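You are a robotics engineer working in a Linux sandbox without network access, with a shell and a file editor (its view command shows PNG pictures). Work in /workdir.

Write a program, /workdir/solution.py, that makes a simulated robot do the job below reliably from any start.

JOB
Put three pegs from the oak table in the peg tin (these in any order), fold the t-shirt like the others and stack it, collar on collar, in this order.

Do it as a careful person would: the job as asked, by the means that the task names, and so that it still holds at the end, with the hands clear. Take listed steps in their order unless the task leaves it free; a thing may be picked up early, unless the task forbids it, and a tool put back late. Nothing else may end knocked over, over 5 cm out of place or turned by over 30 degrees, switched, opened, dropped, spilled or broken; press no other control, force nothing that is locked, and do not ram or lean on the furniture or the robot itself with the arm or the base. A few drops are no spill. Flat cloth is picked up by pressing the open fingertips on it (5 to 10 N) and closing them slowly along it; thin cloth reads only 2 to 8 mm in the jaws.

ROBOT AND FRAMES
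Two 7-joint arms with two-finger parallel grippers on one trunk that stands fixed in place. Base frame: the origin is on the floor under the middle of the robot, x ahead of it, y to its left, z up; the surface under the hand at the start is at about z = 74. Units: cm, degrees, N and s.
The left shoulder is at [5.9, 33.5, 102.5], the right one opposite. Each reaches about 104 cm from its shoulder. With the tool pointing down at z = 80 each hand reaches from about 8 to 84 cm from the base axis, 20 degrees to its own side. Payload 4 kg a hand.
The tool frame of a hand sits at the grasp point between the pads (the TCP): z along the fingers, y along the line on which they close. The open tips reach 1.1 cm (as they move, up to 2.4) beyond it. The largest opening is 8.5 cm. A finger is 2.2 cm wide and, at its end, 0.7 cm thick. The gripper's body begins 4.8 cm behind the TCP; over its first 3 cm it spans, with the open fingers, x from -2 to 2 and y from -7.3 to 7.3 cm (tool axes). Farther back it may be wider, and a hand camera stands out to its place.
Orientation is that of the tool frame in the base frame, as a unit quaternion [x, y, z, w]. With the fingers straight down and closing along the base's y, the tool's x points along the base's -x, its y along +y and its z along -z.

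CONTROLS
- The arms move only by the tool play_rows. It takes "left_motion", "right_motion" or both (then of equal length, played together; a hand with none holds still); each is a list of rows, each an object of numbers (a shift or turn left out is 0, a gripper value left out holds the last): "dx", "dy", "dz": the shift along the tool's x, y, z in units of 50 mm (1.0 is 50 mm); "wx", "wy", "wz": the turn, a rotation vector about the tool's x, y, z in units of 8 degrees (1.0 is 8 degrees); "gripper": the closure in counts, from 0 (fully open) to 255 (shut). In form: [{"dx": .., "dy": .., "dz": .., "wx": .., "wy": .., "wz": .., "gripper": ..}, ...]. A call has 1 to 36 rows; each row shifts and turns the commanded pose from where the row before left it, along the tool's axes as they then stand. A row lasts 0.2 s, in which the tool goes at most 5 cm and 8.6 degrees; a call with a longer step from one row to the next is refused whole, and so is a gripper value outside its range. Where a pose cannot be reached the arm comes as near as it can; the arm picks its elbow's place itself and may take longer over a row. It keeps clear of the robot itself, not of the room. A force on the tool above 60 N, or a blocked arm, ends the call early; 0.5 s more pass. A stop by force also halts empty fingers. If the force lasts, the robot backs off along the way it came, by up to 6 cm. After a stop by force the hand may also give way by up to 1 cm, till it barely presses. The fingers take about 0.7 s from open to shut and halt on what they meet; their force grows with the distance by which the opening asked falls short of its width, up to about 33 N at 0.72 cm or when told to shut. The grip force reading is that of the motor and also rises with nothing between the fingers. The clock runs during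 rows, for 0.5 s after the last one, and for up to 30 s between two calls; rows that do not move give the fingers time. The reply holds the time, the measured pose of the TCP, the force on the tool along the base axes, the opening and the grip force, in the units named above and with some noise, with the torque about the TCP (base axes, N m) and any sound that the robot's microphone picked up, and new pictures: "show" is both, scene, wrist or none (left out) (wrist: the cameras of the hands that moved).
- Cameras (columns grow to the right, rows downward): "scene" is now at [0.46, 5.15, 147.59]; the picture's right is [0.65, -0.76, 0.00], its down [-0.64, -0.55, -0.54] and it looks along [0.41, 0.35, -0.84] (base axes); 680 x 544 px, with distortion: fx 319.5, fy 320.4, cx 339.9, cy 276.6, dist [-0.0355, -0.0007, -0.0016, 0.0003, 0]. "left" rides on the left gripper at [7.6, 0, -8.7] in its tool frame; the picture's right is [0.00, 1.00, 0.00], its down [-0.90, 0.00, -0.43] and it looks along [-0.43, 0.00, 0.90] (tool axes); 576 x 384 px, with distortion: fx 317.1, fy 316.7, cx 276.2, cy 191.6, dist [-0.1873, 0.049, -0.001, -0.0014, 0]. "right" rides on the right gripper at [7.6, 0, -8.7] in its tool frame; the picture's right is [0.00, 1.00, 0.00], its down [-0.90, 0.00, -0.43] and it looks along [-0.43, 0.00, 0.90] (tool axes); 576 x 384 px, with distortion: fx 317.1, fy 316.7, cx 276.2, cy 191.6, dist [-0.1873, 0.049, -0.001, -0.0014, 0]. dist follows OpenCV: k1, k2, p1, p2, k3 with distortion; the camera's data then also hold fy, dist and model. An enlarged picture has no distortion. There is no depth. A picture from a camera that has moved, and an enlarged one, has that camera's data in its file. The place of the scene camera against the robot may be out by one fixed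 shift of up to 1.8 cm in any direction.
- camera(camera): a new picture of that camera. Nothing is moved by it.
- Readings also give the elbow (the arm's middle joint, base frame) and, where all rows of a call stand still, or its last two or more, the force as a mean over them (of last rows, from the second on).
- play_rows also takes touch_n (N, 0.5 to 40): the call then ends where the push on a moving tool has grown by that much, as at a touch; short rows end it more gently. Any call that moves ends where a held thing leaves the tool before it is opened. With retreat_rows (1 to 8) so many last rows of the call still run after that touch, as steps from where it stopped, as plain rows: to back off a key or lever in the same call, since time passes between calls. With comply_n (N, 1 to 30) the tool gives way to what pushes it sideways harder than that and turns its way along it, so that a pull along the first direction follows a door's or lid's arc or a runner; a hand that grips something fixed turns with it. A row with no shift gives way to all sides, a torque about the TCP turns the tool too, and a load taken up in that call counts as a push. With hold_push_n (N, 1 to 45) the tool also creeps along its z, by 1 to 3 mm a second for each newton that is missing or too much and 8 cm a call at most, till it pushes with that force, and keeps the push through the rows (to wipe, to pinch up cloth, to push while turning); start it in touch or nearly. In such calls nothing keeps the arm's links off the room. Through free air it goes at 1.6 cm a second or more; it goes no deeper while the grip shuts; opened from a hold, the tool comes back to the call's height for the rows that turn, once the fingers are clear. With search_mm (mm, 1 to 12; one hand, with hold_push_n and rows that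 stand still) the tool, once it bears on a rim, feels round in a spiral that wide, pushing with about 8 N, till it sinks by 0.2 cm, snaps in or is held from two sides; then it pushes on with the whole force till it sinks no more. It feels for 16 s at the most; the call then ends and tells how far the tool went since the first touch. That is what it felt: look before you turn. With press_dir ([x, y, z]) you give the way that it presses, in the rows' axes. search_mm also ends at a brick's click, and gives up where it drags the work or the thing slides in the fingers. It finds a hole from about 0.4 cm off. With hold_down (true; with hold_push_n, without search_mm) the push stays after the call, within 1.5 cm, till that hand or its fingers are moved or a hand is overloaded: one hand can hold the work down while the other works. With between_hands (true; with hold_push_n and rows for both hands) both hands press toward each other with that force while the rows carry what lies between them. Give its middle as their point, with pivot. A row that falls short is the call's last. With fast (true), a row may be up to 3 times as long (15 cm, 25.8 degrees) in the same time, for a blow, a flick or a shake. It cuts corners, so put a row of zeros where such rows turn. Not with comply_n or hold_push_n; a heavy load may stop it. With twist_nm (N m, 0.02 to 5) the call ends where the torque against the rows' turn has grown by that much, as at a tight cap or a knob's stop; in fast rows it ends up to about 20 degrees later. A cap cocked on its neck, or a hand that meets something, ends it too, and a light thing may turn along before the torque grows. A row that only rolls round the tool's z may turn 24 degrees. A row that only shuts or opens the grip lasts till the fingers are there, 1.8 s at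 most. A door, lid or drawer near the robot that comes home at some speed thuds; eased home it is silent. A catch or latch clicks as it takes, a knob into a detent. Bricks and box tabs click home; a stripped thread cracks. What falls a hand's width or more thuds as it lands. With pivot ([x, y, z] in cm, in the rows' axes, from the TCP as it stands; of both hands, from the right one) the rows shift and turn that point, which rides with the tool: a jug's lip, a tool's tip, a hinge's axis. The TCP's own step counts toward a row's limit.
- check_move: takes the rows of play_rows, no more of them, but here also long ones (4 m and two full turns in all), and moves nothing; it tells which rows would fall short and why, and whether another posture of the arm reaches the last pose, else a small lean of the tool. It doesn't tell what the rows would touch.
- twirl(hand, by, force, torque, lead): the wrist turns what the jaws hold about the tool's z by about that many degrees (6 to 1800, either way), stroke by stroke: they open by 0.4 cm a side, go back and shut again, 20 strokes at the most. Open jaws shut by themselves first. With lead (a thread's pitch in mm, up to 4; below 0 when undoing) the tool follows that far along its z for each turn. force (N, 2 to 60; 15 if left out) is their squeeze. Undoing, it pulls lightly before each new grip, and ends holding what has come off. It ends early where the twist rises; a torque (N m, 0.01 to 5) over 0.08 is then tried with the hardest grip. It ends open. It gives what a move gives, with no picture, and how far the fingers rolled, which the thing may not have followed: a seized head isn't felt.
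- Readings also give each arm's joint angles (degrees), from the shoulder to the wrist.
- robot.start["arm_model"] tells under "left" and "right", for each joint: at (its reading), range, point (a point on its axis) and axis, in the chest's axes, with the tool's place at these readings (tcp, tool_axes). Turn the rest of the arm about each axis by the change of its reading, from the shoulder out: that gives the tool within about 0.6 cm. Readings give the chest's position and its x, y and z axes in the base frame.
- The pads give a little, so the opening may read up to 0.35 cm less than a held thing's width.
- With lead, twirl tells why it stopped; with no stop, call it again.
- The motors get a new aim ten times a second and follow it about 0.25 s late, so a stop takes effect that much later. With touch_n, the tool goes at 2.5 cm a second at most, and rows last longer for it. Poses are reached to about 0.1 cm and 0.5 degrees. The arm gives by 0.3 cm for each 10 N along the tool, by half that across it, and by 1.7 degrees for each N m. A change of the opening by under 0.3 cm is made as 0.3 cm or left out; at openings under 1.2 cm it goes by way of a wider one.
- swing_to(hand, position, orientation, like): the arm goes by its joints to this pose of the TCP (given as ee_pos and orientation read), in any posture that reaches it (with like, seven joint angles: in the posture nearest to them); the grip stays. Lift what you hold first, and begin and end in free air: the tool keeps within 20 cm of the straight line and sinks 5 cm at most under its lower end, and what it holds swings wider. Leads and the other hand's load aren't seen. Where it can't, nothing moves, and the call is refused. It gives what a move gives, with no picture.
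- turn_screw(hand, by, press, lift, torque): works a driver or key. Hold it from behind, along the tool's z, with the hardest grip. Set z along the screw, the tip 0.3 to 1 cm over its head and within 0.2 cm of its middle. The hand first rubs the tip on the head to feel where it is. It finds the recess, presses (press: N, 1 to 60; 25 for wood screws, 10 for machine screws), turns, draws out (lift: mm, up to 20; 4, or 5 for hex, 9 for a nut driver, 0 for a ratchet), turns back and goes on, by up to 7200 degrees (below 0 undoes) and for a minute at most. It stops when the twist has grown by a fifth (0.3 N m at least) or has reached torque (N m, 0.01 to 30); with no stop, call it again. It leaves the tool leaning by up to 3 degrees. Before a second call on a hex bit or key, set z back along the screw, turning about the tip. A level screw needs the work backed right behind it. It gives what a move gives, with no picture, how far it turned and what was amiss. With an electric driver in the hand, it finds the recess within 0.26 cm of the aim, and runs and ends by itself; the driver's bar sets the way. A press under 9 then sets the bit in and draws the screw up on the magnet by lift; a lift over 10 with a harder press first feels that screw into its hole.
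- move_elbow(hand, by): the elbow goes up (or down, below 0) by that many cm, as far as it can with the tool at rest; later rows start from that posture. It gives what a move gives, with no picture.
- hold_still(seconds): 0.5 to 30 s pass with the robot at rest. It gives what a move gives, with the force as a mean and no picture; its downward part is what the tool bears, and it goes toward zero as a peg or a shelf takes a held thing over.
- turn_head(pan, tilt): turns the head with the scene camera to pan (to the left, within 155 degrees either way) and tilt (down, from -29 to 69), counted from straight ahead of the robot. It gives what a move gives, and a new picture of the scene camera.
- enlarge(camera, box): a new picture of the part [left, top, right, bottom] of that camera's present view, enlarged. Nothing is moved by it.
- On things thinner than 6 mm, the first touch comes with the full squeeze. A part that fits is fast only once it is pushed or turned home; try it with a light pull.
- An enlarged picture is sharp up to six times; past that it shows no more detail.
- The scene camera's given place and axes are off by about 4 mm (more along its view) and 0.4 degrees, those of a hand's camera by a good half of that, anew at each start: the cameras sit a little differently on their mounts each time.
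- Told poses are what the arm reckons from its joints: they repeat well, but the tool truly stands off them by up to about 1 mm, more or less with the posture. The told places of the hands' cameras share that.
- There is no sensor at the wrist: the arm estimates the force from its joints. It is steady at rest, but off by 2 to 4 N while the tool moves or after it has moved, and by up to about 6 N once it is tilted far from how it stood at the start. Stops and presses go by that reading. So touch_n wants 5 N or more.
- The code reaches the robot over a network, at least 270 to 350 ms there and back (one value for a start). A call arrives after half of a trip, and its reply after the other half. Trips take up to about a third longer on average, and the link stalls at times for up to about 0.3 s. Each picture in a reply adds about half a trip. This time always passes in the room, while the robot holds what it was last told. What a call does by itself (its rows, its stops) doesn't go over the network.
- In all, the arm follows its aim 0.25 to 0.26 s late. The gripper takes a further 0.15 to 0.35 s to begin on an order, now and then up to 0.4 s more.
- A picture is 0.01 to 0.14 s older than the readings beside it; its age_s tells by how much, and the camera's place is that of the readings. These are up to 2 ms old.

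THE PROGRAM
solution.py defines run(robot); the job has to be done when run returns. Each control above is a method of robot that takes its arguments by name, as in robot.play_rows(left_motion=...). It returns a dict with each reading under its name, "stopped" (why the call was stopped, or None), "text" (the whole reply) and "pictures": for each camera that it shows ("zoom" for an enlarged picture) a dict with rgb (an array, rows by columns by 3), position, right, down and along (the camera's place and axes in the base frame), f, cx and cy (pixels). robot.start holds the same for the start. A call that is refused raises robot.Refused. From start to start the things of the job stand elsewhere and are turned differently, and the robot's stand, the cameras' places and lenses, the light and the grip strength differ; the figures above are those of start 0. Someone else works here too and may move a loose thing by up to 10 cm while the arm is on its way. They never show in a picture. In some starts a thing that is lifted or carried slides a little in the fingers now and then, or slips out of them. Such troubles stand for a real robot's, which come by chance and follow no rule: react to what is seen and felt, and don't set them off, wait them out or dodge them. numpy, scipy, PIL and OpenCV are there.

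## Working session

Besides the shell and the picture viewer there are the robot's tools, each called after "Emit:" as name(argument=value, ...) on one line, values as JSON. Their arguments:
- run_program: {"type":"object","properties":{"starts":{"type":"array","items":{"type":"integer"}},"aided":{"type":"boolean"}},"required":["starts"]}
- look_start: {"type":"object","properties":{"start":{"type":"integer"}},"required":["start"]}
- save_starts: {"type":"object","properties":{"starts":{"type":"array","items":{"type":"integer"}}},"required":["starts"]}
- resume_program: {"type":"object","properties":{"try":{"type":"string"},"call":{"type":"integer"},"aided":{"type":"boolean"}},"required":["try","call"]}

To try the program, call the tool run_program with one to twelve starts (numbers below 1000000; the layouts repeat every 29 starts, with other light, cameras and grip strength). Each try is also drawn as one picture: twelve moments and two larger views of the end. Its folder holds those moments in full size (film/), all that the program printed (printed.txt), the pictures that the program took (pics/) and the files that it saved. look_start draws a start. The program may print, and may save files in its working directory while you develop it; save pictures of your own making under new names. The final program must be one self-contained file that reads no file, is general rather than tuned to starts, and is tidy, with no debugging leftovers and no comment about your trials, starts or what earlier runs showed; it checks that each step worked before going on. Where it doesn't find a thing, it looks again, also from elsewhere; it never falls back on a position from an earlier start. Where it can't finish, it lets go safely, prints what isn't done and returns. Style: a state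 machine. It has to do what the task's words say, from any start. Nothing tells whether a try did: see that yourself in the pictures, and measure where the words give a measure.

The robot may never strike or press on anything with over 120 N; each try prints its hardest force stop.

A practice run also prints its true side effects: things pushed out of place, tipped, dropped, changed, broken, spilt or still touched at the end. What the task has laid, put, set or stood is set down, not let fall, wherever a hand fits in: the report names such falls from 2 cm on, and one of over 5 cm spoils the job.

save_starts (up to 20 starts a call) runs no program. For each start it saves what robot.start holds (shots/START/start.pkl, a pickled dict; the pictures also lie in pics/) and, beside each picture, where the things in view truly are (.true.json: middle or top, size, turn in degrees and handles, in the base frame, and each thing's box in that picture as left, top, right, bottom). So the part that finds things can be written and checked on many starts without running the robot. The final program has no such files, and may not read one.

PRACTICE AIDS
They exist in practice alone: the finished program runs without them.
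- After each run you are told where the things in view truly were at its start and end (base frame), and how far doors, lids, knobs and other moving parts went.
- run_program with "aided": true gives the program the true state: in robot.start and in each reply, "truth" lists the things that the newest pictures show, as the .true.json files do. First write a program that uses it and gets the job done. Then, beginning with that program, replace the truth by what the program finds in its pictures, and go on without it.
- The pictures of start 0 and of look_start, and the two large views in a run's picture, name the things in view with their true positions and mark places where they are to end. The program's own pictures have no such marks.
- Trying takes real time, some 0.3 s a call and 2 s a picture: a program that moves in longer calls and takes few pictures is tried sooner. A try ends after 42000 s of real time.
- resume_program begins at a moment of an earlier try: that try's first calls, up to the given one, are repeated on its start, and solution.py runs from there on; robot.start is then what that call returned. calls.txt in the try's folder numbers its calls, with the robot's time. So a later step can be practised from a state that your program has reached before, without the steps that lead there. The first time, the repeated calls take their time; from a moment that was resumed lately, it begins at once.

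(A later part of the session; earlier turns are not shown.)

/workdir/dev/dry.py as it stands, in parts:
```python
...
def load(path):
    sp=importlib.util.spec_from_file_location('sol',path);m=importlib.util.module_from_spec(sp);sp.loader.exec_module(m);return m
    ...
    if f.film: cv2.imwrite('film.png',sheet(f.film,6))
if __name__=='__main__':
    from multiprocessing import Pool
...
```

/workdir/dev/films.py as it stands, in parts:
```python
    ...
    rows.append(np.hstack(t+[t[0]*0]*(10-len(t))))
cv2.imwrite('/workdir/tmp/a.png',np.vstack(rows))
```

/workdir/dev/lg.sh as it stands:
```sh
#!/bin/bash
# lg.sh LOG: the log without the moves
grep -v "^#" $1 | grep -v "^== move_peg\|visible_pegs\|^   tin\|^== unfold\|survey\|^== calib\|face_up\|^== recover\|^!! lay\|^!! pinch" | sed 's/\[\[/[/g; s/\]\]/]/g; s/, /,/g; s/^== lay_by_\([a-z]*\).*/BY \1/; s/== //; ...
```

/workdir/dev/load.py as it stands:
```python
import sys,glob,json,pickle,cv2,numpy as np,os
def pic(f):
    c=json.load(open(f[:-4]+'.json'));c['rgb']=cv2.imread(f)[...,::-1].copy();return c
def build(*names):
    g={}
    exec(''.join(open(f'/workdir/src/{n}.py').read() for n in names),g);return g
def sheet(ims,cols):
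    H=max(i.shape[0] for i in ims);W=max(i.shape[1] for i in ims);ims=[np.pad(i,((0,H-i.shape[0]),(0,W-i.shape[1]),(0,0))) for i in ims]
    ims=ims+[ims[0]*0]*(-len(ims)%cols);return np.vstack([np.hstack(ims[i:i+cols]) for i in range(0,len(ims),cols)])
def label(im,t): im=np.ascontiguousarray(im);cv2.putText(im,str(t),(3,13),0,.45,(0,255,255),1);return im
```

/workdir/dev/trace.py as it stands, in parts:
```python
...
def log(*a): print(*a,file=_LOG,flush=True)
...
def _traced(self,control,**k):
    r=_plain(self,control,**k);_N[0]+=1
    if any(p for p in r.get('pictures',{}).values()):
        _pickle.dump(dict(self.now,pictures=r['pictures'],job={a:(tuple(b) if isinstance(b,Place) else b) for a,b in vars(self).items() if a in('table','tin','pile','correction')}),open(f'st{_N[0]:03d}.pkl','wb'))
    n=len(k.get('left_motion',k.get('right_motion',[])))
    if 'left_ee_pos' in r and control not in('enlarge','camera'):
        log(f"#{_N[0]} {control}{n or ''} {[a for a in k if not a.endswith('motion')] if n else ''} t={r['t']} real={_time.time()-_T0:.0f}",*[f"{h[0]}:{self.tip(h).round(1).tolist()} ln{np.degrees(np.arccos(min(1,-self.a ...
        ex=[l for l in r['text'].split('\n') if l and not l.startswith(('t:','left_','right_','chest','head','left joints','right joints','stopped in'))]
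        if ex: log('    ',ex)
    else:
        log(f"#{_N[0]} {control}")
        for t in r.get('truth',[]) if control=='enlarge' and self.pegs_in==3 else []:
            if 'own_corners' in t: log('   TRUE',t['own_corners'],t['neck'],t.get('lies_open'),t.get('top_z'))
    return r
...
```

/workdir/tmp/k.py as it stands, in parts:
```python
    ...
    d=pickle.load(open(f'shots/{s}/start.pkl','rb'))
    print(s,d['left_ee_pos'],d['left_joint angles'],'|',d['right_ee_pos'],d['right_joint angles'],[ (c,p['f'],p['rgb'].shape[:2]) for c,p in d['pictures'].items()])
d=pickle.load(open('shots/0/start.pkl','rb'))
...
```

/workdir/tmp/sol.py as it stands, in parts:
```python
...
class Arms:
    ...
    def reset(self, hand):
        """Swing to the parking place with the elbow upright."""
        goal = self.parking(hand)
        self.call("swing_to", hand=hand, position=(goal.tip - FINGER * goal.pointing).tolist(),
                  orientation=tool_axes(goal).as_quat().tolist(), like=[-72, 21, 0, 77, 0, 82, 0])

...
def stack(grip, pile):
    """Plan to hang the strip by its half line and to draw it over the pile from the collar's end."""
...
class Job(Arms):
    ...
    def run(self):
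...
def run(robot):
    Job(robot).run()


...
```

Emit:
run_program(starts=[7,17,20,19,16,13], aided=true)

```text
start 7: the program ran to its end; ended at 524 s after 155 calls; force stops 0; side effects: none; picture: runs/009_start7/film.png
truly, at the start (base frame, cm): peg middle [60.0, 40.7, 74.8], turned -8.0 degrees; dolly tin top [29.4, -28.5, 74.4], turned -95.0 degrees; peg middle [34.3, -0.2, 74.8], turned 50.0 degrees; peg middle [28.6, 14.9, 74.8], turned 61.0 degrees; white t-shirt middle [54.7, 10.3, 77.3], its own corners (two of the hem, then the upper outer ends) [[51.6, 11.1, 77.3], [54.5, 6.9, 74.1], [57.0, 16.4, 74.1], [59.6, -0.8, 74.1]], the middle of its top edge [59.9, 8.4, 74.1], 18% lying open; folded white t-shirt middle [52.2, -21.2, 77.1], turned -88.0 degrees; folded white t-shirt middle [53.1, -20.7, 75.0], turned -90.0 degrees; peg tin middle [29.4, -28.5, 76.2], turned -95.0 degrees
truly, at the end (base frame, cm): peg middle [30.0, -27.7, 75.2], turned 85.0 degrees; dolly tin top [29.4, -28.5, 74.4], turned -95.0 degrees; peg middle [31.8, -27.3, 75.2], turned 87.0 degrees; peg middle [28.1, -28.4, 75.2], turned -97.0 degrees; white t-shirt middle [55.0, -20.3, 79.0], its own corners (two of the hem, then the upper outer ends) [[62.8, -8.8, 74.3], [61.5, -29.7, 78.5], [64.0, -26.2, 78.2], [64.9, -15.2, 77.1]], the middle of its top edge [65.8, -19.9, 74.9], 33% lying open
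move_peg: stopped in row 5 (left hand): the held thing left the tool; the commanded pose is now the measured one
unfold: a pinch came up empty
fold_second_side: a pinch came up empty

start 17: the program ran to its end; ended at 552 s after 158 calls; force stops 0; side effects: dolly peg was dropped, not set down; peg was let fall 59 cm into its place; picture: runs/009_start17/film.png
truly, at the start (base frame, cm): peg middle [50.5, -6.0, 74.8], turned 136.0 degrees; dolly tin top [34.6, -26.1, 74.4], turned -179.0 degrees; peg middle [69.8, 29.1, 74.8], turned -148.0 degrees; peg middle [64.5, -5.4, 74.8], turned -143.0 degrees; white t-shirt middle [57.8, 13.8, 77.3], its own corners (two of the hem, then the upper outer ends) [[54.7, 14.6, 77.3], [57.6, 10.4, 74.1], [60.0, 20.0, 74.1], [62.9, 2.8, 74.1]], the middle of its top edge [63.0, 12.0, 74.1], 18% lying open; peg tin middle [34.6, -26.1, 76.2], turned -179.0 degrees; folded white t-shirt middle [58.9, -25.1, 77.1], turned -102.0 degrees; folded white t-shirt middle [59.9, -25.4, 75.0], turned -104.0 degrees
truly, at the end (base frame, cm): peg middle [35.1, -24.4, 75.2], turned 178.0 degrees; dolly tin top [34.7, -26.1, 74.4], turned -179.0 degrees; peg middle [35.4, -24.3, 76.8], turned -1.0 degrees; peg middle [39.4, -64.2, 44.5], turned -164.0 degrees; white t-shirt middle [53.9, 11.1, 74.6], its own corners (two of the hem, then the upper outer ends) [[25.1, 15.0, 75.2], [34.5, -6.2, 74.2], [66.7, 14.3, 74.8], [53.1, 30.8, 74.1]], the middle of its top edge [74.3, 18.1, 74.2], 76% lying open
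move_peg: the jaws missed the peg
move_peg: the peg did not come down in its place
unfold: a pinch came up empty
unfold: a pinch came up empty
move_peg: the hand's camera shows no peg there
move_peg: the hand's camera shows no peg there
unfold: a pinch came up empty
Not done: only 2 of the three pegs are in the tin.
Not done: the t-shirt is not folded neatly on the pile.

start 20: the program ran to its end; ended at 563 s after 169 calls; force stops 0; side effects: none; picture: runs/009_start20/film.png
truly, at the start (base frame, cm): peg middle [28.1, -1.7, 74.8], turned -19.0 degrees; dolly tin top [32.4, -33.1, 74.4], turned -104.0 degrees; peg middle [43.7, 35.7, 74.8], turned -37.0 degrees; peg middle [49.7, -3.9, 74.8], turned -98.0 degrees; white t-shirt middle [52.4, 16.0, 77.3], its own corners (two of the hem, then the upper outer ends) [[49.9, 18.1, 77.3], [50.7, 13.0, 74.1], [57.0, 20.7, 74.1], [52.2, 3.9, 74.1]], the middle of its top edge [56.3, 12.2, 74.1], 19% lying open; folded white t-shirt middle [55.8, -29.1, 77.1], turned -95.0 degrees; folded white t-shirt middle [56.7, -29.2, 75.0], turned -98.0 degrees; peg tin middle [32.4, -33.1, 76.2], turned -104.0 degrees
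truly, at the end (base frame, cm): peg middle [34.1, -33.5, 75.2], turned -104.0 degrees; dolly tin top [32.4, -33.1, 74.4], turned -104.0 degrees; peg middle [30.8, -32.0, 75.2], turned -109.0 degrees; peg middle [32.7, -32.4, 75.2], turned -105.0 degrees; white t-shirt middle [54.8, 23.3, 74.7], its own corners (two of the hem, then the upper outer ends) [[50.9, -3.0, 74.2], [33.8, 8.3, 74.2], [41.7, 42.1, 75.3], [59.5, 32.7, 74.5]], the middle of its top edge [69.8, 37.8, 74.8], 72% lying open
move_peg: the jaws missed the peg
move_peg: stopped in row 14 (left hand): the held thing left the tool; the commanded pose is now the measured one
move_peg: stopped in row 4 (left hand): the held thing left the tool; the commanded pose is now the measured one
fold_second_side: stopped in row 13 (right hand): the held thing left the tool; the commanded pose is now the measured one
unfold: a pinch came up empty
Not done: the t-shirt is not folded neatly on the pile.

start 19: the program ran to its end; ended at 425 s after 123 calls; force stops 0; side effects: none; picture: runs/009_start19/film.png
truly, at the start (base frame, cm): peg middle [59.2, 37.3, 74.8], turned 76.0 degrees; dolly tin top [33.2, -25.5, 74.4], turned -96.0 degrees; peg middle [35.8, -2.1, 74.8], turned 89.0 degrees; peg middle [62.0, -15.6, 74.8], turned 60.0 degrees; white t-shirt middle [53.8, 13.2, 77.3], its own corners (two of the hem, then the upper outer ends) [[50.8, 14.2, 77.3], [53.3, 9.7, 74.1], [56.5, 19.1, 74.1], [57.8, 1.7, 74.1]], the middle of its top edge [58.8, 10.9, 74.1], 18% lying open; peg tin middle [33.2, -25.5, 76.2], turned -96.0 degrees; folded white t-shirt middle [56.6, -36.7, 77.1], turned -98.0 degrees; folded white t-shirt middle [57.5, -37.1, 75.0], turned -101.0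 degrees
truly, at the end (base frame, cm): peg middle [35.9, -25.4, 75.2], turned -104.0 degrees; dolly tin top [33.5, -25.6, 74.4], turned -96.0 degrees; peg middle [32.7, -23.8, 75.2], turned 80.0 degrees; peg middle [34.2, -25.2, 75.2], turned 79.0 degrees; white t-shirt middle [59.6, -35.4, 79.3], its own corners (two of the hem, then the upper outer ends) [[68.2, -26.6, 77.6], [63.7, -45.9, 78.4], [69.1, -42.5, 75.6], [67.5, -31.2, 78.5]], the middle of its top edge [71.2, -33.5, 76.4], 32% lying open
fold_onto_pile: a pinch came up empty

start 16: the program ran to its end; ended at 516 s after 161 calls; force stops 0; side effects: none; picture: runs/009_start16/film.png
truly, at the start (base frame, cm): peg middle [29.5, -3.0, 74.8], turned -142.0 degrees; dolly tin top [31.2, -23.8, 74.4], turned -98.0 degrees; peg middle [48.3, -13.4, 74.8], turned 93.0 degrees; peg middle [46.9, 28.9, 74.8], turned -153.0 degrees; white t-shirt middle [50.5, 8.8, 77.3], its own corners (two of the hem, then the upper outer ends) [[47.5, 9.8, 77.3], [50.2, 5.4, 74.1], [53.0, 14.9, 74.1], [55.0, -2.5, 74.1]], the middle of its top edge [55.6, 6.7, 74.1], 18% lying open; peg tin middle [31.2, -23.8, 76.2], turned -98.0 degrees; folded white t-shirt middle [56.0, -33.1, 77.1], turned -102.0 degrees; folded white t-shirt middle [57.0, -33.4, 75.0], turned -105.0 degrees
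truly, at the end (base frame, cm): peg middle [31.9, -22.9, 76.8], turned 87.0 degrees; dolly tin top [31.3, -23.8, 74.4], turned -98.0 degrees; peg middle [33.9, -22.1, 75.2], turned 79.0 degrees; peg middle [30.3, -21.9, 75.2], turned 83.0 degrees; white t-shirt middle [56.1, 13.2, 74.5], its own corners (two of the hem, then the upper outer ends) [[28.3, 22.0, 74.2], [32.8, -0.5, 74.2], [64.8, 17.0, 74.1], [63.3, 38.6, 74.6]], the middle of its top edge [78.3, 14.4, 74.2], 76% lying open
move_peg: the peg did not come down in its place
unfold: stopped in row 5 (right hand): the held thing left the tool; the commanded pose is now the measured one
unfold: a pinch came up empty
Not done: the t-shirt is not folded neatly on the pile.

start 13: the program ran to its end; ended at 412 s after 124 calls; force stops 0; side effects: none; picture: runs/009_start13/film.png
truly, at the start (base frame, cm): peg middle [35.4, 15.8, 74.8], turned 100.0 degrees; dolly tin top [34.1, -14.4, 74.4], turned -60.0 degrees; peg middle [53.0, 28.4, 74.8], turned -128.0 degrees; peg middle [53.1, -9.4, 74.8], turned -173.0 degrees; white t-shirt middle [52.2, 11.6, 77.3], its own corners (two of the hem, then the upper outer ends) [[49.2, 12.5, 77.3], [51.9, 8.2, 74.1], [54.6, 17.7, 74.1], [56.9, 0.4, 74.1]], the middle of its top edge [57.4, 9.6, 74.1], 18% lying open; peg tin middle [34.1, -14.4, 76.2], turned -60.0 degrees; folded white t-shirt middle [56.8, -31.2, 77.1], turned -87.0 degrees; folded white t-shirt middle [57.9, -30.6, 75.0], turned -89.0 degrees
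truly, at the end (base frame, cm): peg middle [36.4, -13.5, 75.2], turned -66.0 degrees; dolly tin top [34.3, -14.2, 74.4], turned -61.0 degrees; peg middle [33.1, -14.4, 75.2], turned 114.0 degrees; peg middle [34.4, -13.1, 75.2], turned 114.0 degrees; white t-shirt middle [67.2, -32.7, 78.4], its own corners (two of the hem, then the upper outer ends) [[62.1, -21.4, 79.0], [68.2, -37.1, 76.1], [70.1, -34.1, 76.3], [74.8, -26.0, 74.5]], the middle of its top edge [71.1, -30.6, 74.7], 27% lying open
unfold: a pinch came up empty
```

```bash
cd /workdir; for s in 7 19 13; do echo "--- $s"; dev/lg.sh runs/009_start$s/log.txt 16 | sed 's/,7[0-9]\.[0-9]\]/]/g'; tail -1 runs/009_start$s/log.txt | cut -c1-70; done
```

```text
--- 7
 correction [1.1,1.0,-1.6] table [57.2,1.8] !! move_peg: stopped in row 5 (left hand): the held thing left the tool; the commanded pose is now the measured one 
TRUE [51.6,11.1],[54.5,6.9],[57.0,16.4],[59.6,-0.8] [59.9,8.4] 0.18 85.3 
TRUE [51.6,11.1],[54.5,6.9],[57.0,16.4],[59.6,-0.8] [59.9,8.4] 0.18 85.3  hem -> None [0.9,11.3,-1.1],None] BY end pinch (l,[59.2,0.5],17.2,0.0,0.0) !! unfold: a pinch came up empty 
TRUE [51.6,11.1],[54.5,6.9],[57.0,16.4],[59.8,-0.4] [59.9,8.5] 0.18 84.8  hem -> None [1.1,11.4,-2.0],None] BY end pinch (l,[60.0,2.0],25.0,0.0,0.0) lay (cost,0.1,end,[40.0,50.0],-5.0,1.0],back,-95.0) 
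TRUE [38.3,14.7],[32.9,4.4],[41.2,6.3],[37.3,48.3] [48.6,27.0] 0.36 80.0  hem -> None [0.4,2.4,-2.4],None] BY pair pinch (l/r,[37.1,27.2],79.0,47.3,0.0) lay (cost,0.8,end,[40.0,25.5],49.0,1.0],back,-41.0) 
TRUE [48.8,10.2],[28.9,4.6],[60.3,-1.9],[53.9,43.7] [68.5,24.0] 0.62 77.8  hem -> None [1.1,1.5,-0.2],None] BY pair pinch (l/r,[58.5,21.4],92.6,48.8,0.1) lay (cost,0.6,end,[33.0,25.5],77.6,1.0],back,-12.4) 
TRUE [72.4,32.8],[62.4,1.2],[28.0,5.4],[43.2,51.3] [27.6,32.2] 0.87 77.1  hem -> [67.8,16.7],162.7,17.1,-3.0] [0.1,0.7,-0.4],None] BY hem pinch (r/l,[66.4,17.2],-106.9,31.9,0.2) lay (cost,2.3,end,[29.5,11.5],-76.9,1.0],back,13.1) 
TRUE [24.0,27.3],[30.6,-5.2],[67.9,-2.9],[61.9,35.3] [71.8,24.3] 0.91 76.8  hem -> [26.8,11.0],13.0,17.4,1.4] [0.1,0.5,-1.1],None]  collar -> [73.8,24.2],12.7] [0.1,0.5,-1.1],[0.5,48.7] pinch (l/r,[51.1,7.6],17.3,43.3,0.1) lay (cost,1.9,end,[52.6,2.8],17.3,1.0],back,107.3) fold_second_side 
TRUE [24.6,20.8],[29.0,0.9],[62.3,19.8],[62.5,30.6] [72.8,19.5] 0.73 76.8 pinch (l/r,[47.3,20.7],16.6,43.2,0.1) !! fold_second_side: a pinch came up empty fold_second_side 
TRUE [24.4,20.7],[28.7,1.7],[62.3,19.8],[62.5,30.6] [72.8,19.4] 0.72 76.8 pinch (l/r,[47.2,21.1],15.4,43.2,0.2) lay (cost,1.2,end,[46.3,24.4],18.4,1.0],back,-71.6) fold_onto_pile 
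TRUE [25.6,13.6],[29.0,3.1],[61.8,21.6],[61.7,18.4] [71.3,24.8] 0.56 76.6 pinch (l/r,[48.3,14.8],107.6,12.0,0.6) lay (cost,2.2,end,[42.6,-21.5],93.0,5.3],back,3.0) 
TRUE [66.1,-8.1,80.4],[66.9,-27.4,81.9],[69.7,-26.3,82.0],[67.7,-15.3] [71.5,-21.0] 0.14 104.2 check_stack 
TRUE [62.8,-8.8],[61.5,-29.7],[64.0,-26.2],[64.9,-15.2] [65.8,-19.9] 0.33 81.5 

   tin [[29.7, -28.2], 84.2] pile [[52.8, -21.0], 3.0]
--- 19
 correction [0.7,-1.1,-1.0] table [57.2,-2.8] 
TRUE [50.8,14.2],[53.3,9.7],[56.5,19.1],[57.8,1.7] [58.8,10.9] 0.18 85.3 
TRUE [50.8,14.2],[53.3,9.7],[56.5,19.1],[57.8,1.7] [58.8,10.9] 0.18 85.3  hem -> None [0.9,11.3,-1.1],None] BY end pinch (l,[57.8,3.5],13.5,0.0,0.0) lay (cost,0.1,end,[47.0,43.0],-16.5,1.0],back,-106.5) 
TRUE [38.7,7.7],[32.8,-3.9],[40.3,-1.2],[45.2,42.2] [51.4,19.9] 0.4 78.3  hem -> None [1.0,2.8,-2.4],None] BY pair pinch (l/r,[41.1,20.4],71.4,51.8,0.0) lay (cost,0.6,end,[36.5,18.5],56.4,1.0],back,-33.6) 
TRUE [48.8,6.6],[20.7,-1.0],[56.4,-5.5],[49.6,42.2] [63.9,22.1] 0.63 77.5  hem -> None [1.0,1.8,-0.6],None] BY pair pinch (l/r,[55.0,19.2],92.5,50.5,0.1) lay (cost,0.7,end,[33.0,22.0],77.5,1.0],back,-12.5) 
TRUE [71.6,29.4],[64.5,-3.6],[27.3,-3.9],[39.7,45.3] [39.3,21.8] 0.79 77.0  hem -> [68.3,13.6],166.4,16.9,-0.0] [0.1,0.6,-0.4],None] BY hem pinch (r/l,[67.4,13.6],-101.7,30.9,0.2) lay (cost,2.0,end,[33.0,11.5],-116.7,1.0],back,-26.7) 
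TRUE [37.9,26.7],[22.6,-3.4],[55.2,-24.4],[74.8,17.5] [72.9,-7.5] 0.93 76.9  hem -> [30.2,12.2],334.2,17.1,2.2] [0.1,0.7,-0.8],None]  collar -> [74.1,-8.6],330.7] [0.1,0.7,-0.8],[0.5,48.6] pinch (r/l,[55.7,11.3],-26.3,43.9,0.5) lay (cost,2.6,end,[56.6,13.1],-26.3,1.0],back,-116.3) fold_second_side 
TRUE [35.2,20.1],[25.1,-0.4],[53.4,-23.8],[63.0,-6.5] [74.7,-5.1] 0.75 76.0 pinch (r/l,[48.3,-3.1],-26.6,41.7,0.0) lay (cost,0.9,end,[48.0,-3.6],-26.6,1.0],back,63.4) fold_onto_pile 
TRUE [34.9,19.6],[30.4,10.9],[65.1,-1.7],[62.7,-7.2] [73.9,-6.5] 0.53 76.5 pinch (l/r,[51.8,4.8],62.7,12.0,0.7) !! fold_onto_pile: a pinch came up empty fold_onto_pile 
TRUE [36.5,20.1],[30.6,11.0],[64.5,-1.2],[62.3,-6.8] [73.4,-5.7] 0.52 76.6 pinch (l/r,[51.2,5.2],61.9,12.0,0.8) lay (cost,2.8,end,[47.4,-33.7],80.7,5.3],back,-9.3) 
TRUE [76.3,-29.5,82.5],[66.4,-45.1,81.2],[72.5,-42.6],[74.0,-32.5,83.4] [76.1,-35.3] 0.12 103.7 check_stack 
TRUE [68.2,-26.6],[63.7,-45.9],[69.1,-42.5],[67.5,-31.2] [71.2,-33.5] 0.32 82.0 

   tin [[34.1, -24.7], 87.4] pile [[57.4, -35.4], -9.3]
--- 13
 correction [1.4,0.5,-1.4] table [57.0,1.5] 
TRUE [49.2,12.5],[51.9,8.2],[54.6,17.7],[56.9,0.4] [57.4,9.6] 0.18 85.3 
TRUE [49.2,12.5],[51.9,8.2],[54.6,17.7],[56.9,0.4] [57.4,9.6] 0.18 85.3  hem -> None [0.9,11.3,-1.1],None] BY end pinch (l,[56.5,2.0],17.0,0.0,0.0) !! unfold: a pinch came up empty 
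TRUE [49.1,12.4],[51.9,8.2],[54.6,17.7],[56.9,0.6] [57.3,9.7] 0.18 84.7  hem -> None [1.0,11.3,-2.0],None] BY end pinch (l,[56.5,3.0],20.2,0.0,0.0) lay (cost,0.1,end,[54.0,50.0],-24.8,1.0],back,-114.8) 
TRUE [41.3,15.5],[31.2,5.2],[39.1,6.7],[51.2,49.8] [52.9,25.8] 0.36 78.4  hem -> None [1.6,3.0,-4.2],None] BY pair pinch (l/r,[43.1,28.2],64.0,51.3,0.0) lay (cost,0.7,end,[40.0,25.5],49.0,1.0],back,-41.0) 
TRUE [50.9,8.4],[20.1,5.2],[56.8,-3.7],[58.1,47.0] [66.3,22.9] 0.65 76.6  hem -> None [1.0,1.7,-0.9],None] BY pair pinch (l/r,[57.2,21.5],88.2,51.5,0.1) lay (cost,0.6,end,[29.5,25.5],73.2,1.0],back,-16.8) 
TRUE [68.9,30.7],[57.6,-1.6],[21.4,3.2],[38.3,51.2] [36.3,26.7] 0.79 76.7  hem -> [63.2,14.9],159.5,17.0,-0.9] [0.1,0.5,-0.2],None] BY hem pinch (r/l,[62.2,15.1],-109.7,31.1,0.1) lay (cost,2.2,end,[36.5,18.5],-124.7,1.0],back,-34.7) 
TRUE [45.9,34.4],[24.9,7.8],[56.3,-15.4],[78.6,16.9] [72.2,-7.5] 0.91 77.7  hem -> [35.0,21.0],321.1,16.8,0.4] [0.1,0.8,-0.6],None]  collar -> [73.8,-8.0],322.9] [0.1,0.8,-0.6],[0.4,48.6] pinch (r/l,[59.4,15.3],-38.1,42.8,1.0) lay (cost,3.4,end,[60.6,16.8],-38.1,1.0],back,-128.1) fold_second_side 
TRUE [40.9,26.7],[27.3,9.6],[59.1,-11.9],[65.5,-0.5] [74.1,-5.5] 0.73 77.6 pinch (r/l,[49.2,2.0],-36.8,42.8,0.1) lay (cost,11.8,end,[48.9,1.6],-36.8,1.0],back,53.2) fold_onto_pile 
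TRUE [40.9,26.5],[35.8,20.2],[61.4,-2.9],[65.4,-0.6] [74.0,-5.6] 0.54 77.5 pinch (l/r,[54.0,9.7],51.7,12.0,0.9) lay (cost,2.9,end,[47.1,-31.8],96.5,5.3],back,6.5) 
TRUE [62.1,-22.0],[71.8,-35.8,80.8],[75.3,-31.3],[75.0,-21.8] [73.7,-28.4] 0.21 103.0 check_stack 
TRUE [62.1,-21.4],[68.2,-37.1],[70.1,-34.1],[74.8,-26.0] [71.1,-30.6] 0.27 83.3 

   tin [[34.7, -13.9], 113.6] pile [[57.2, -30.7], 6.5]
```

```bash
cd /workdir && cat > dev/seq.py <<'E'
"""seq.py N0 N1 RUNS: top views of the whole-table pictures of runs once the pegs are done, one row a run."""
from load import *
import re,os
def top(s,px,box,z=74.5):
    c=s['pictures']['zoom'];x0,x1,y0,y1=box;o=c['position']+s.get('job',{}).get('correction',0)
    X,Y=np.meshgrid(np.arange(x1,x0,-1/px),np.arange(y1,y0,-1/px),indexing='ij');P=np.stack([X,Y,X*0+z],-1)-o;w=P@c['along']
    im=cv2.remap(c['rgb'][...,::-1].copy(),(c['cx']+c['f']*(P@c['right'])/w).astype('f4'),(c['cy']+c['f']*(P@c['down'])/w).astype('f4'),cv2.INTER_AREA)
    for t in s.get('truth',[]):
        if t['name']=='white t-shirt':
            for k,p in zip('1234n',t['own_corners']+[t['neck']]): cv2.putText(im,k,(int((y1-p[1])*px)-4,int((x1-p[0])*px)+4),0,.4,(0,0,255),1)
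    return im
def looks(d):
    L=open(d+'/log.txt').read();out=[];new=False
    for l in L.split('\n'):
        if l.startswith('== lay ('): new=True
        m=re.match(r'#(\d+) enlarge',l)
        if m and new:
            s=pickle.load(open(f'{d}/st{int(m[1]):03d}.pkl','rb'))
            if s['left_ee_pos'][1]>70 and s['right_ee_pos'][1]<-70: out.append((int(m[1]),s));new=False
    return out
def row(d,n0,n1,px=float(os.environ.get('PX',2.8))):
    ims=[]
    for n,s in looks(d)[n0:n1]:
        x,y=s['job']['table'];ims.append(label(top(s,px,(x-38,x+32,y-eval(os.environ.get('R','24')),y+52)),f"{d.split('start')[1]} #{n}"))
    H,W=ims[0].shape[:2];ims=[cv2.resize(i,(W,H)) for i in ims]
    return ims+[ims[0]*0]*(n1-n0-len(ims))
if __name__=='__main__':
    n0,n1=int(sys.argv[1]),int(sys.argv[2]);cv2.imwrite('tmp/a.png',sheet(sum((row(d,n0,n1) for d in sys.argv[3:]),[]),n1-n0))
E
python3 dev/seq.py 0 8 runs/009_start{7,19,13,17,20,16}
```

```text
(no output)
```

View /workdir/tmp/a.png

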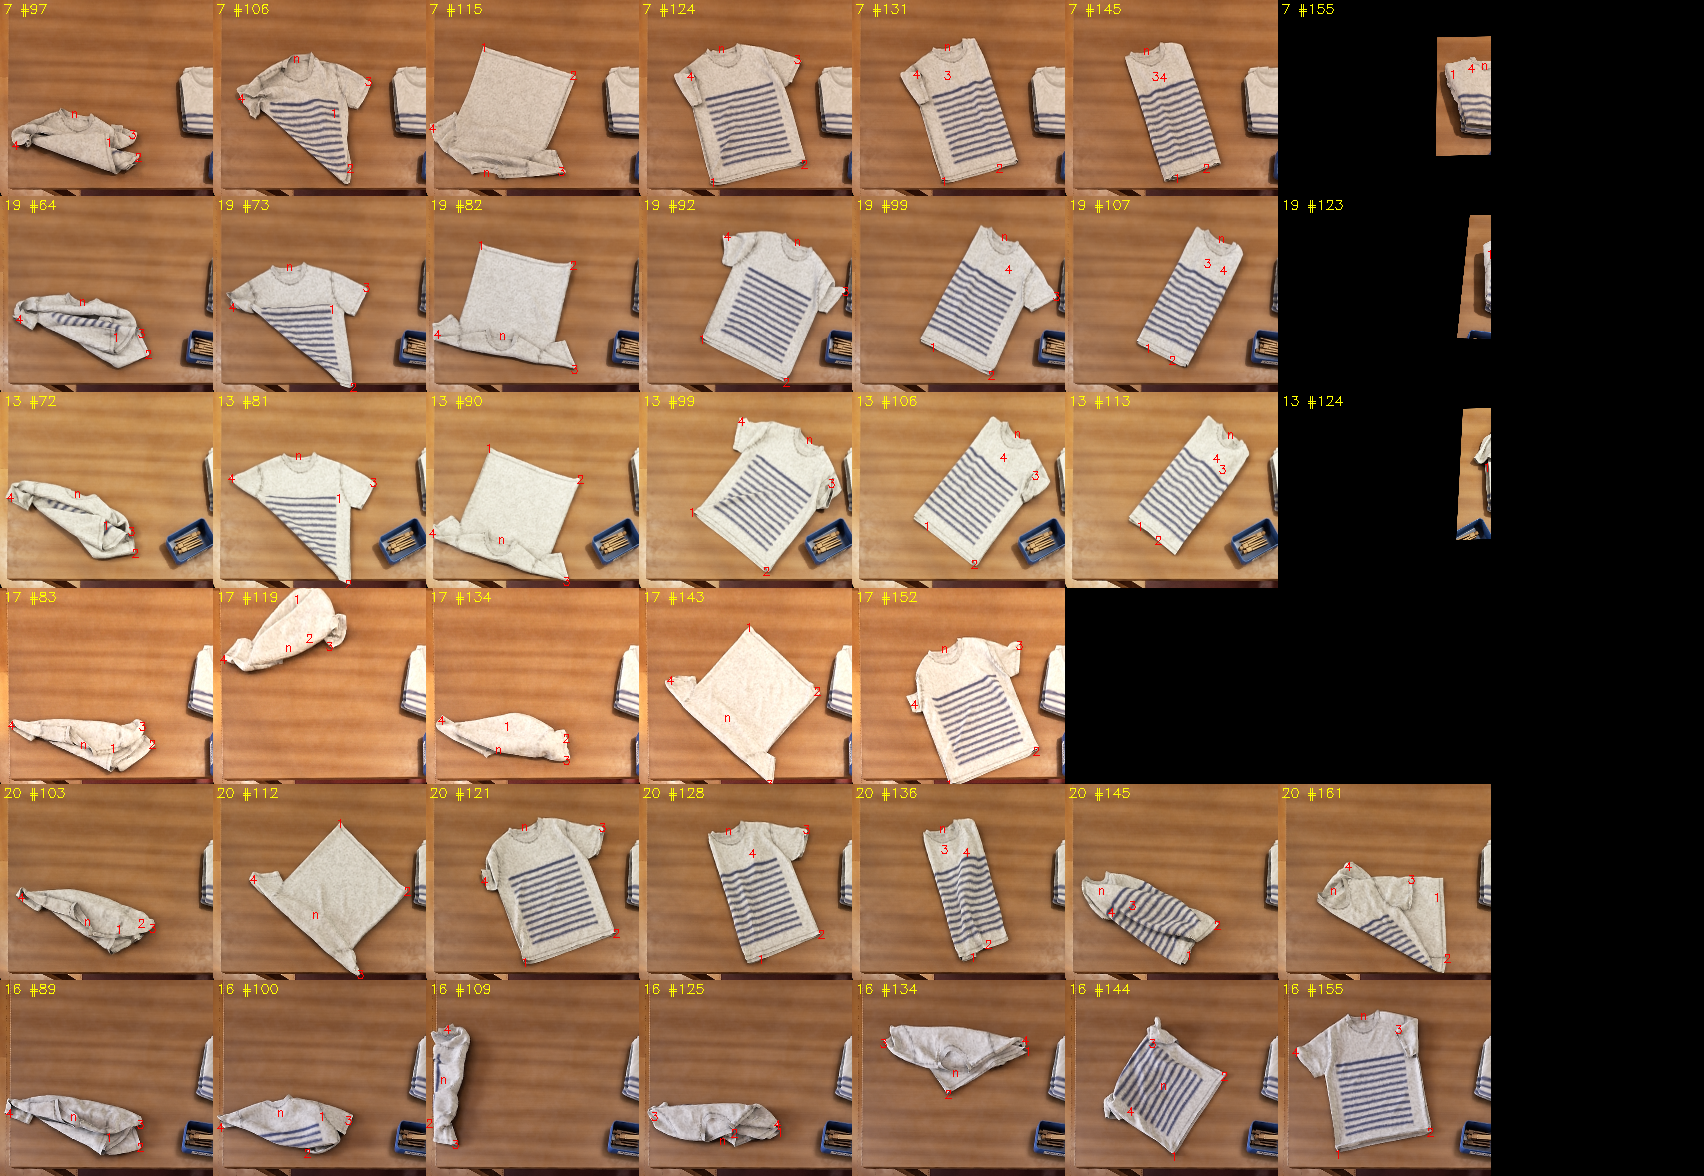

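```bash
cd /workdir && cat > dev/ends.py <<'E'
"""ends.py RUNS: the last two enlarged pictures of each run."""
from load import *
ims=[]
for k in (-2,-1):
    for d in sys.argv[1:]:
        f=[f for f in sorted(glob.glob(d+'/st*.pkl'))[-6:] if 'zoom' in pickle.load(open(f,'rb'))['pictures']][k]
        im=pickle.load(open(f,'rb'))['pictures']['zoom']['rgb'][...,::-1];z=min(500/im.shape[1],420/im.shape[0])
        ims.append(label(cv2.resize(im,None,fx=z,fy=z,interpolation=cv2.INTER_AREA),d.split('start')[1]))
cv2.imwrite('/workdir/tmp/a.png',sheet(ims,len(sys.argv)-1))
E
python3 dev/ends.py runs/009_start{7,19,13}; for s in 7 19 13; do tail -16 runs/009_start$s/log.txt | grep "^#.*play" | sed 's/ j3=[-0-9]*//g; s/, /,/g' | cut -c1-190 | head -5; done
```

```text
#146 play_rows17 ['fast'] t=487.9 real=5841 l:[46.4,20.3,89.1] ln32 F[1.7,1.9,-0.1] o4.04 r:[50.4,8.6,88.7] ln32 F[0.3,-1.8,-1.4] o4.0 
#147 play_rows3 [] t=490.0 real=5883 l:[46.0,21.8,76.4] ln30 F[0.4,-0.1,0.5] o4.04 r:[50.5,8.0,76.3] ln30 F[0.8,-1.4,-1.9] o4.0 
#148 play_rows7 ['hold_push_n'] t=501.9 real=6334 l:[46.4,20.8,74.9] ln30 F[2.9,2.2,7.5] o0.28 r:[50.2,9.1,74.8] ln30 F[-1.2,-2.6,6.7] o0.36 
#149 play_rows17 [] t=507.5 real=6469 l:[68.9,-13.7,103.6] ln52 F[2.3,-0.5,-1.8] o0.16 r:[69.3,-26.4,103.4] ln39 F[-0.4,-3.2,-2.2] o0.32 
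#151 play_rows17 [] t=513.6 real=6582 l:[42.0,-13.4,87.1] ln32 F[2.3,0.6,-0.1] o3.04 r:[43.2,-29.9,87.4] ln32 F[-0.4,-2.0,-2.2] o3.04 
#115 play_rows17 ['fast'] t=395.1 real=5086 l:[53.9,10.4,89.0] ln39 F[1.1,-1.1,-0.7] o4.0 r:[48.2,0.0,88.8] ln32 F[-0.3,0.5,-2.2] o4.0 
#116 play_rows4 [] t=397.5 real=5100 l:[54.6,11.7,76.4] ln30 F[2.0,-0.8,-0.9] o4.0 r:[47.7,-1.3,76.4] ln30 F[0.5,0.2,-1.9] o4.0 
#117 play_rows7 ['hold_push_n'] t=405.5 real=5504 l:[54.3,10.7,75.1] ln30 F[0.7,-0.1,7.8] o0.33 r:[48.4,-0.2,74.9] ln30 F[-3.5,-2.8,5.8] o0.18 
#118 play_rows19 [] t=411.0 real=5776 l:[75.0,-31.8,103.1] ln67 F[3.5,0.9,-0.1] o0.3 r:[72.7,-44.2,103.5] ln46 F[-0.6,-1.3,-1.2] o0.18 
#120 play_rows17 [] t=416.6 real=6001 l:[48.2,-25.4,87.5] ln32 F[0.6,-1.0,-0.9] o2.96 r:[44.7,-41.9,87.6] ln39 F[-0.2,-1.3,-0.3] o3.0 
#114 play_rows18 ['fast'] t=372.6 real=5019 l:[57.6,14.5,89.1] ln32 F[2.8,-1.2,0.9] o3.99 r:[50.1,4.9,89.3] ln32 F[-0.6,0.8,-0.2] o4.03 
#115 play_rows3 [] t=374.8 real=5027 l:[58.6,15.5,76.4] ln30 F[1.1,-0.3,1.2] o3.99 r:[49.3,4.0,76.4] ln30 F[-1.2,0.4,-0.4] o4.03 
#116 play_rows7 ['hold_push_n'] t=386.6 real=5289 l:[58.0,14.6,74.9] ln30 F[1.6,0.9,6.8] o0.17 r:[50.1,5.1,74.8] ln31 F[-0.3,-0.6,6.5] o0.21 
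#117 play_rows17 [] t=392.3 real=5529 l:[72.8,-22.7,103.3] ln52 F[1.8,-0.5,0.6] o0.0 r:[74.6,-35.0,103.4] ln46 F[-0.9,1.7,-0.6] o0.17 
#119 play_rows15 [] t=398.0 real=5762 l:[45.0,-23.9,87.7] ln32 F[2.6,-1.8,-0.3] o3.01 r:[47.5,-40.3,87.4] ln32 F[0.5,2.5,0.1] o3.01 
```

View /workdir/tmp/a.png

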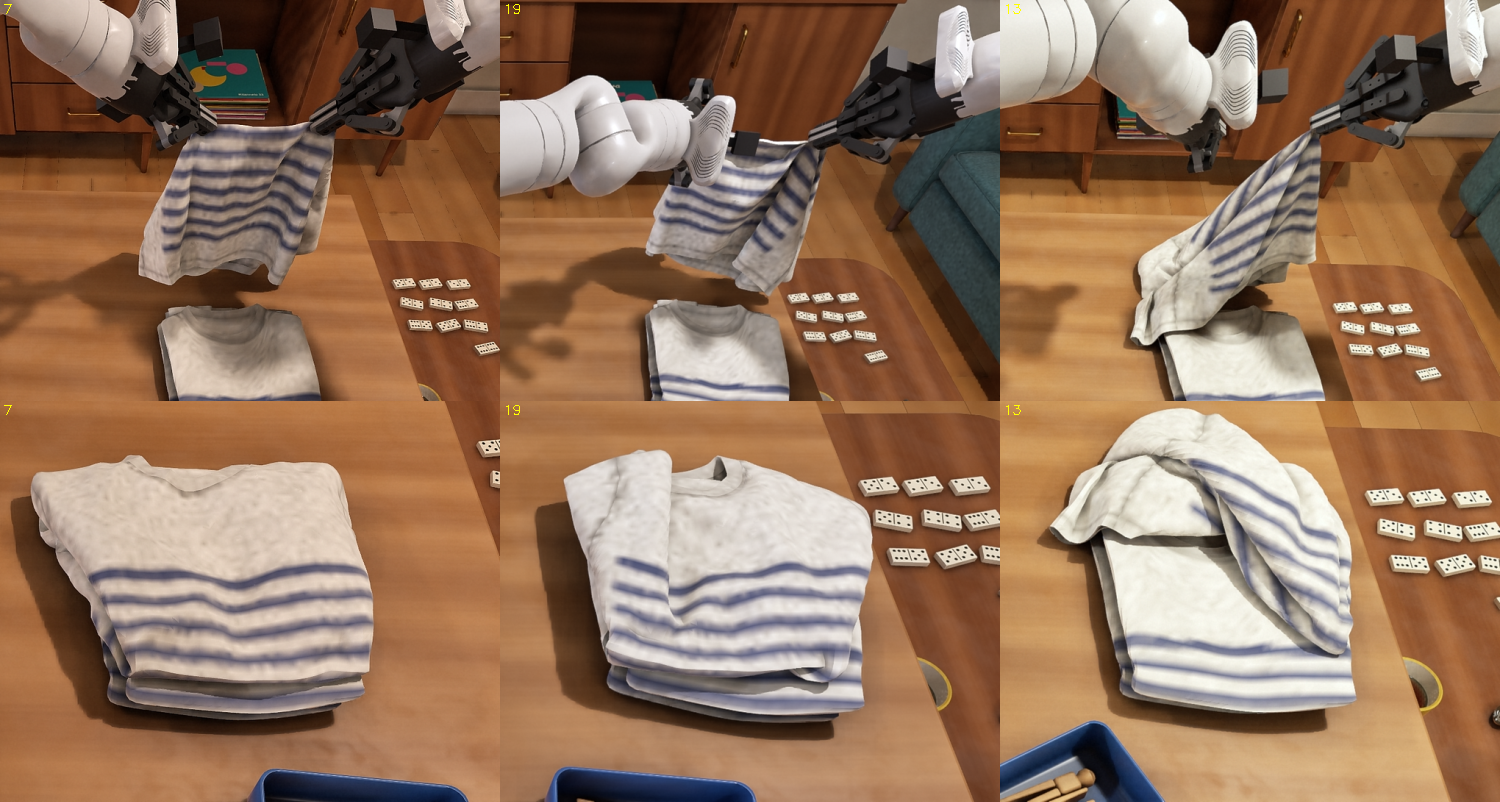

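```bash
cd /workdir && cat > dev/pinches.py <<'E'
import sys,re
for d in sys.argv[1:]:
    L=open(d+'/log.txt').read().split('\n');what='';pt=pr=0
    print(d)
    for i,l in enumerate(L):
        m=re.match(r'== (lay_by_\w+|fold\w+|unfold)',l)
        if m: what=m[1]
        m=re.search(r't=([\d.]+) real=(\d+)',l)
        if m:
            t,r=float(m[1]),int(m[2])
            if 'hold_push' in l:
                H=re.findall(r'([lr]):\[[^,]*,[^,]*, ([\d.]+)\] ln(\d+) j3=\S+ F\[([^\]]*)\] o([\d.]+)',l)
                nxt=[x for x in L[i+1:i+6] if x.startswith('#')][0]
                print(f"  {l.split()[0]:5}{what[:16]:17}{t-pt:5.1f}s {r-pr:4d}",*[f"{h}: z{z} ln{ln:2} Fz{F.split(',')[2]:5} o{o:5}" for h,z,ln,F,o in H],'| next',re.findall(r' o([\d.]+)',nxt))
            pt,pr=t,r
E
python3 dev/pinches.py runs/009_start*
```

```text
runs/009_start13
  #60  lay_by_end         4.6s   99 l: z74.2 ln0  Fz 7.0  o0.0   | next ['3.01']
  #67  lay_by_end         8.5s  416 l: z74.4 ln0  Fz 6.8  o0.32  | next ['3.01']
  #75  lay_by_pair       11.8s  297 l: z74.3 ln0  Fz 7.0  o0.35  r: z74.3 ln0  Fz 7.0  o0.21  | next ['0.28', '0.21']
  #84  lay_by_pair       11.9s  419 l: z74.4 ln0  Fz 6.6  o0.38  r: z74.2 ln0  Fz 6.8  o0.28  | next ['0.38', '0.28']
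  #93  lay_by_hem         8.2s  288 l: z74.2 ln0  Fz 6.9  o0.28  r: z74.3 ln0  Fz 6.9  o0.35  | next ['0.28', '0.32']
  #102 unfold            11.8s  433 l: z74.2 ln0  Fz 6.5  o0.35  r: z74.9 ln37 Fz 6.1  o0.38  | next ['2.97', '3.01']
  #109 fold_second_side   8.0s  180 l: z74.4 ln7  Fz 6.5  o0.21  r: z74.4 ln9  Fz 6.0  o0.24  | next ['3.01', '3.04']
  #116 fold_onto_pile    11.8s  262 l: z74.9 ln30 Fz 6.8  o0.17  r: z74.8 ln31 Fz 6.5  o0.21  | next ['0.0', '0.17']
runs/009_start16
  #84  lay_by_end         8.4s  400 l: z74.3 ln0  Fz 6.5  o0.4   | next ['2.96']
  #92  lay_by_pair        7.4s  175 l: z74.4 ln0  Fz 6.8  o0.29  r: z74.4 ln0  Fz 6.8  o0.16  | next ['0.29', '0.13']
  #103 lay_by_pair       10.4s  414 l: z74.3 ln7  Fz 6.8  o0.35  r: z74.5 ln0  Fz 7.2  o0.45  | next ['0.32', '0.4']
  #112 lay_by_end         2.8s   56 l: z74.5 ln15 Fz 0.6  o0.0   | next ['3.01']
  #119 lay_by_end         3.6s  106 l: z74.5 ln15 Fz 5.6  o0.13  | next ['3.01']
  #128 lay_by_pair        8.8s  384 l: z74.3 ln0  Fz 6.9  o0.48  r: z74.3 ln0  Fz 7.5  o0.61  | next ['0.45', '0.61']
  #137 lay_by_pair        8.0s  147 l: z74.4 ln9  Fz 6.9  o0.4   r: z74.4 ln10 Fz 6.8  o0.29  | next ['0.4', '0.29']
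  #147 lay_by_hem         8.0s  358 l: z74.3 ln7  Fz 6.2  o0.32  r: z74.3 ln0  Fz 7.0  o0.45  | next ['0.29', '0.35']
  #158 unfold             8.0s  149 l: z74.6 ln24 Fz 7.7  o0.35  r: z74.3 ln0  Fz 8.1  o0.4   | next ['3.01', '3.01']
runs/009_start17
  #78  lay_by_end         8.6s  393 l: z74.4 ln9  Fz 6.8  o0.36  | next ['3.0']
  #86  lay_by_pair        6.0s  154 l: z74.3 ln0  Fz 7.3  o0.43  r: z74.3 ln0  Fz 6.6  o0.0   | next ['3.04', '3.0']
  #93  lay_by_pair        8.0s  262 l: z74.3 ln0  Fz 5.3  o0.43  r: z74.3 ln0  Fz 7.2  o0.0   | next ['3.04', '3.0']
  #112 lay_by_pair        9.3s  390 l: z74.4 ln0  Fz 6.8  o0.4   r: z74.3 ln0  Fz 6.7  o0.12  | next ['0.36', '0.07']
  #122 lay_by_pair        7.8s  257 l: z74.5 ln17 Fz 6.6  o0.2   r: z74.7 ln42 Fz 7.7  o0.0   | next ['3.0', '3.0']
  #129 lay_by_end         7.5s  233 l: z74.4 ln9  Fz 6.6  o0.24  | next ['3.0']
  #137 lay_by_pair        8.4s  303 l: z74.3 ln0  Fz 5.7  o0.4   r: z74.2 ln1  Fz 6.6  o0.43  | next ['0.36', '0.43']
  #146 lay_by_hem        11.9s  495 l: z74.5 ln25 Fz 7.4  o0.32  r: z74.2 ln0  Fz 6.9  o0.4   | next ['0.32', '0.24']
  #155 unfold             4.3s  136 l: z74.6 ln24 Fz 7.2  o0.36  r: z74.3 ln0  Fz 6.7  o0.36  | next ['3.04', '3.04']
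runs/009_start19
  #60  lay_by_end         8.2s  296 l: z74.5 ln0  Fz 7.1  o0.33  | next ['3.0']
  #67  lay_by_pair        7.8s  228 l: z74.4 ln0  Fz 7.2  o0.44  r: z74.2 ln0  Fz 6.8  o0.3   | next ['0.41', '0.22']
  #76  lay_by_pair        8.6s  247 l: z74.4 ln0  Fz 6.8  o0.22  r: z74.2 ln0  Fz 7.7  o0.33  | next ['0.22', '0.33']
  #85  lay_by_hem        11.8s  464 l: z74.4 ln9  Fz 7.1  o0.3   r: z74.3 ln9  Fz 6.9  o0.3   | next ['0.3', '0.3']
  #95  unfold             8.2s  315 l: z74.4 ln7  Fz 7.2  o0.37  r: z74.7 ln31 Fz 7.1  o0.33  | next ['3.03', '3.03']
  #102 fold_second_side  11.8s  465 l: z74.4 ln7  Fz 6.9  o0.37  r: z74.4 ln9  Fz 6.7  o0.41  | next ['3.03', '2.96']
  #110 fold_onto_pile     7.9s  131 l: z75.1 ln30 Fz 8.0  o0.33  r: z74.9 ln30 Fz 5.8  o0.0   | next ['3.0', '3.0']
  #117 fold_onto_pile     8.0s  404 l: z75.1 ln30 Fz 7.8  o0.33  r: z74.9 ln30 Fz 5.8  o0.18  | next ['0.3', '0.18']
runs/009_start20
  #98  lay_by_end        11.9s  453 l: z74.3 ln0  Fz 7.0  o0.4   | next ['2.96']
  #106 lay_by_pair        9.1s  279 l: z74.3 ln0  Fz 6.2  o0.29  r: z74.3 ln0  Fz 6.4  o0.61  | next ['0.24', '0.51']
  #115 lay_by_hem        11.9s  408 l: z74.5 ln18 Fz 6.6  o0.35  r: z74.2 ln0  Fz 6.7  o0.29  | next ['0.32', '0.29']
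  #124 unfold             4.6s  163 l: z74.4 ln9  Fz 7.1  o0.35  r: z74.3 ln7  Fz 7.5  o0.32  | next ['3.04', '3.01']
  #131 fold_second_side   8.1s  282 l: z74.6 ln24 Fz 6.7  o0.35  r: z74.2 ln0  Fz 6.6  o0.08  | next ['0.35', '0.0']
  #139 lay_by_end         8.0s  314 l: z74.5 ln9  Fz 7.3  o0.4   | next ['3.01']
  #148 lay_by_pair       11.9s  166 l: z74.4 ln0  Fz 7.2  o0.4   r: z74.2 ln1  Fz 6.5  o0.03  | next ['3.01', '3.04']
  #155 lay_by_pair       11.9s  571 l: z74.4 ln0  Fz 6.7  o0.4   r: z74.3 ln1  Fz 6.3  o0.32  | next ['0.32', '0.24']
  #164 lay_by_pair        8.5s  208 l: z74.4 ln0  Fz 6.7  o0.4   r: z74.2 ln0  Fz 7.0  o0.24  | next ['0.4', '0.24']
runs/009_start7
  #85  lay_by_end         4.6s  176 l: z74.4 ln9  Fz 6.8  o0.0   | next ['3.0']
  #92  lay_by_end         4.5s  126 l: z74.5 ln9  Fz 7.5  o0.16  | next ['3.0']
  #100 lay_by_pair       11.8s  410 l: z74.3 ln0  Fz 6.5  o0.32  r: z74.3 ln1  Fz 6.8  o0.28  | next ['0.32', '0.24']
  #109 lay_by_pair        8.2s  309 l: z74.3 ln0  Fz 6.4  o0.24  r: z74.4 ln9  Fz 7.3  o0.28  | next ['0.24', '0.24']
  #118 lay_by_hem        10.8s  341 l: z74.4 ln9  Fz 7.1  o0.36  r: z74.3 ln9  Fz 7.0  o0.32  | next ['0.32', '0.28']
  #127 unfold            11.8s  449 l: z74.6 ln17 Fz 7.6  o0.32  r: z74.2 ln0  Fz 6.9  o0.4   | next ['3.04', '3.0']
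  #134 fold_second_side   7.6s  135 l: z74.4 ln9  Fz 7.3  o0.0   r: z74.3 ln7  Fz 6.3  o0.44  | next ['3.0', '3.04']
  #141 fold_second_side  11.8s  463 l: z74.4 ln9  Fz 8.3  o0.32  r: z74.3 ln7  Fz 6.6  o0.32  | next ['3.04', '3.0']
  #148 fold_onto_pile    11.9s  451 l: z74.9 ln30 Fz 7.5  o0.28  r: z74.8 ln30 Fz 6.7  o0.36  | next ['0.16', '0.32']
```

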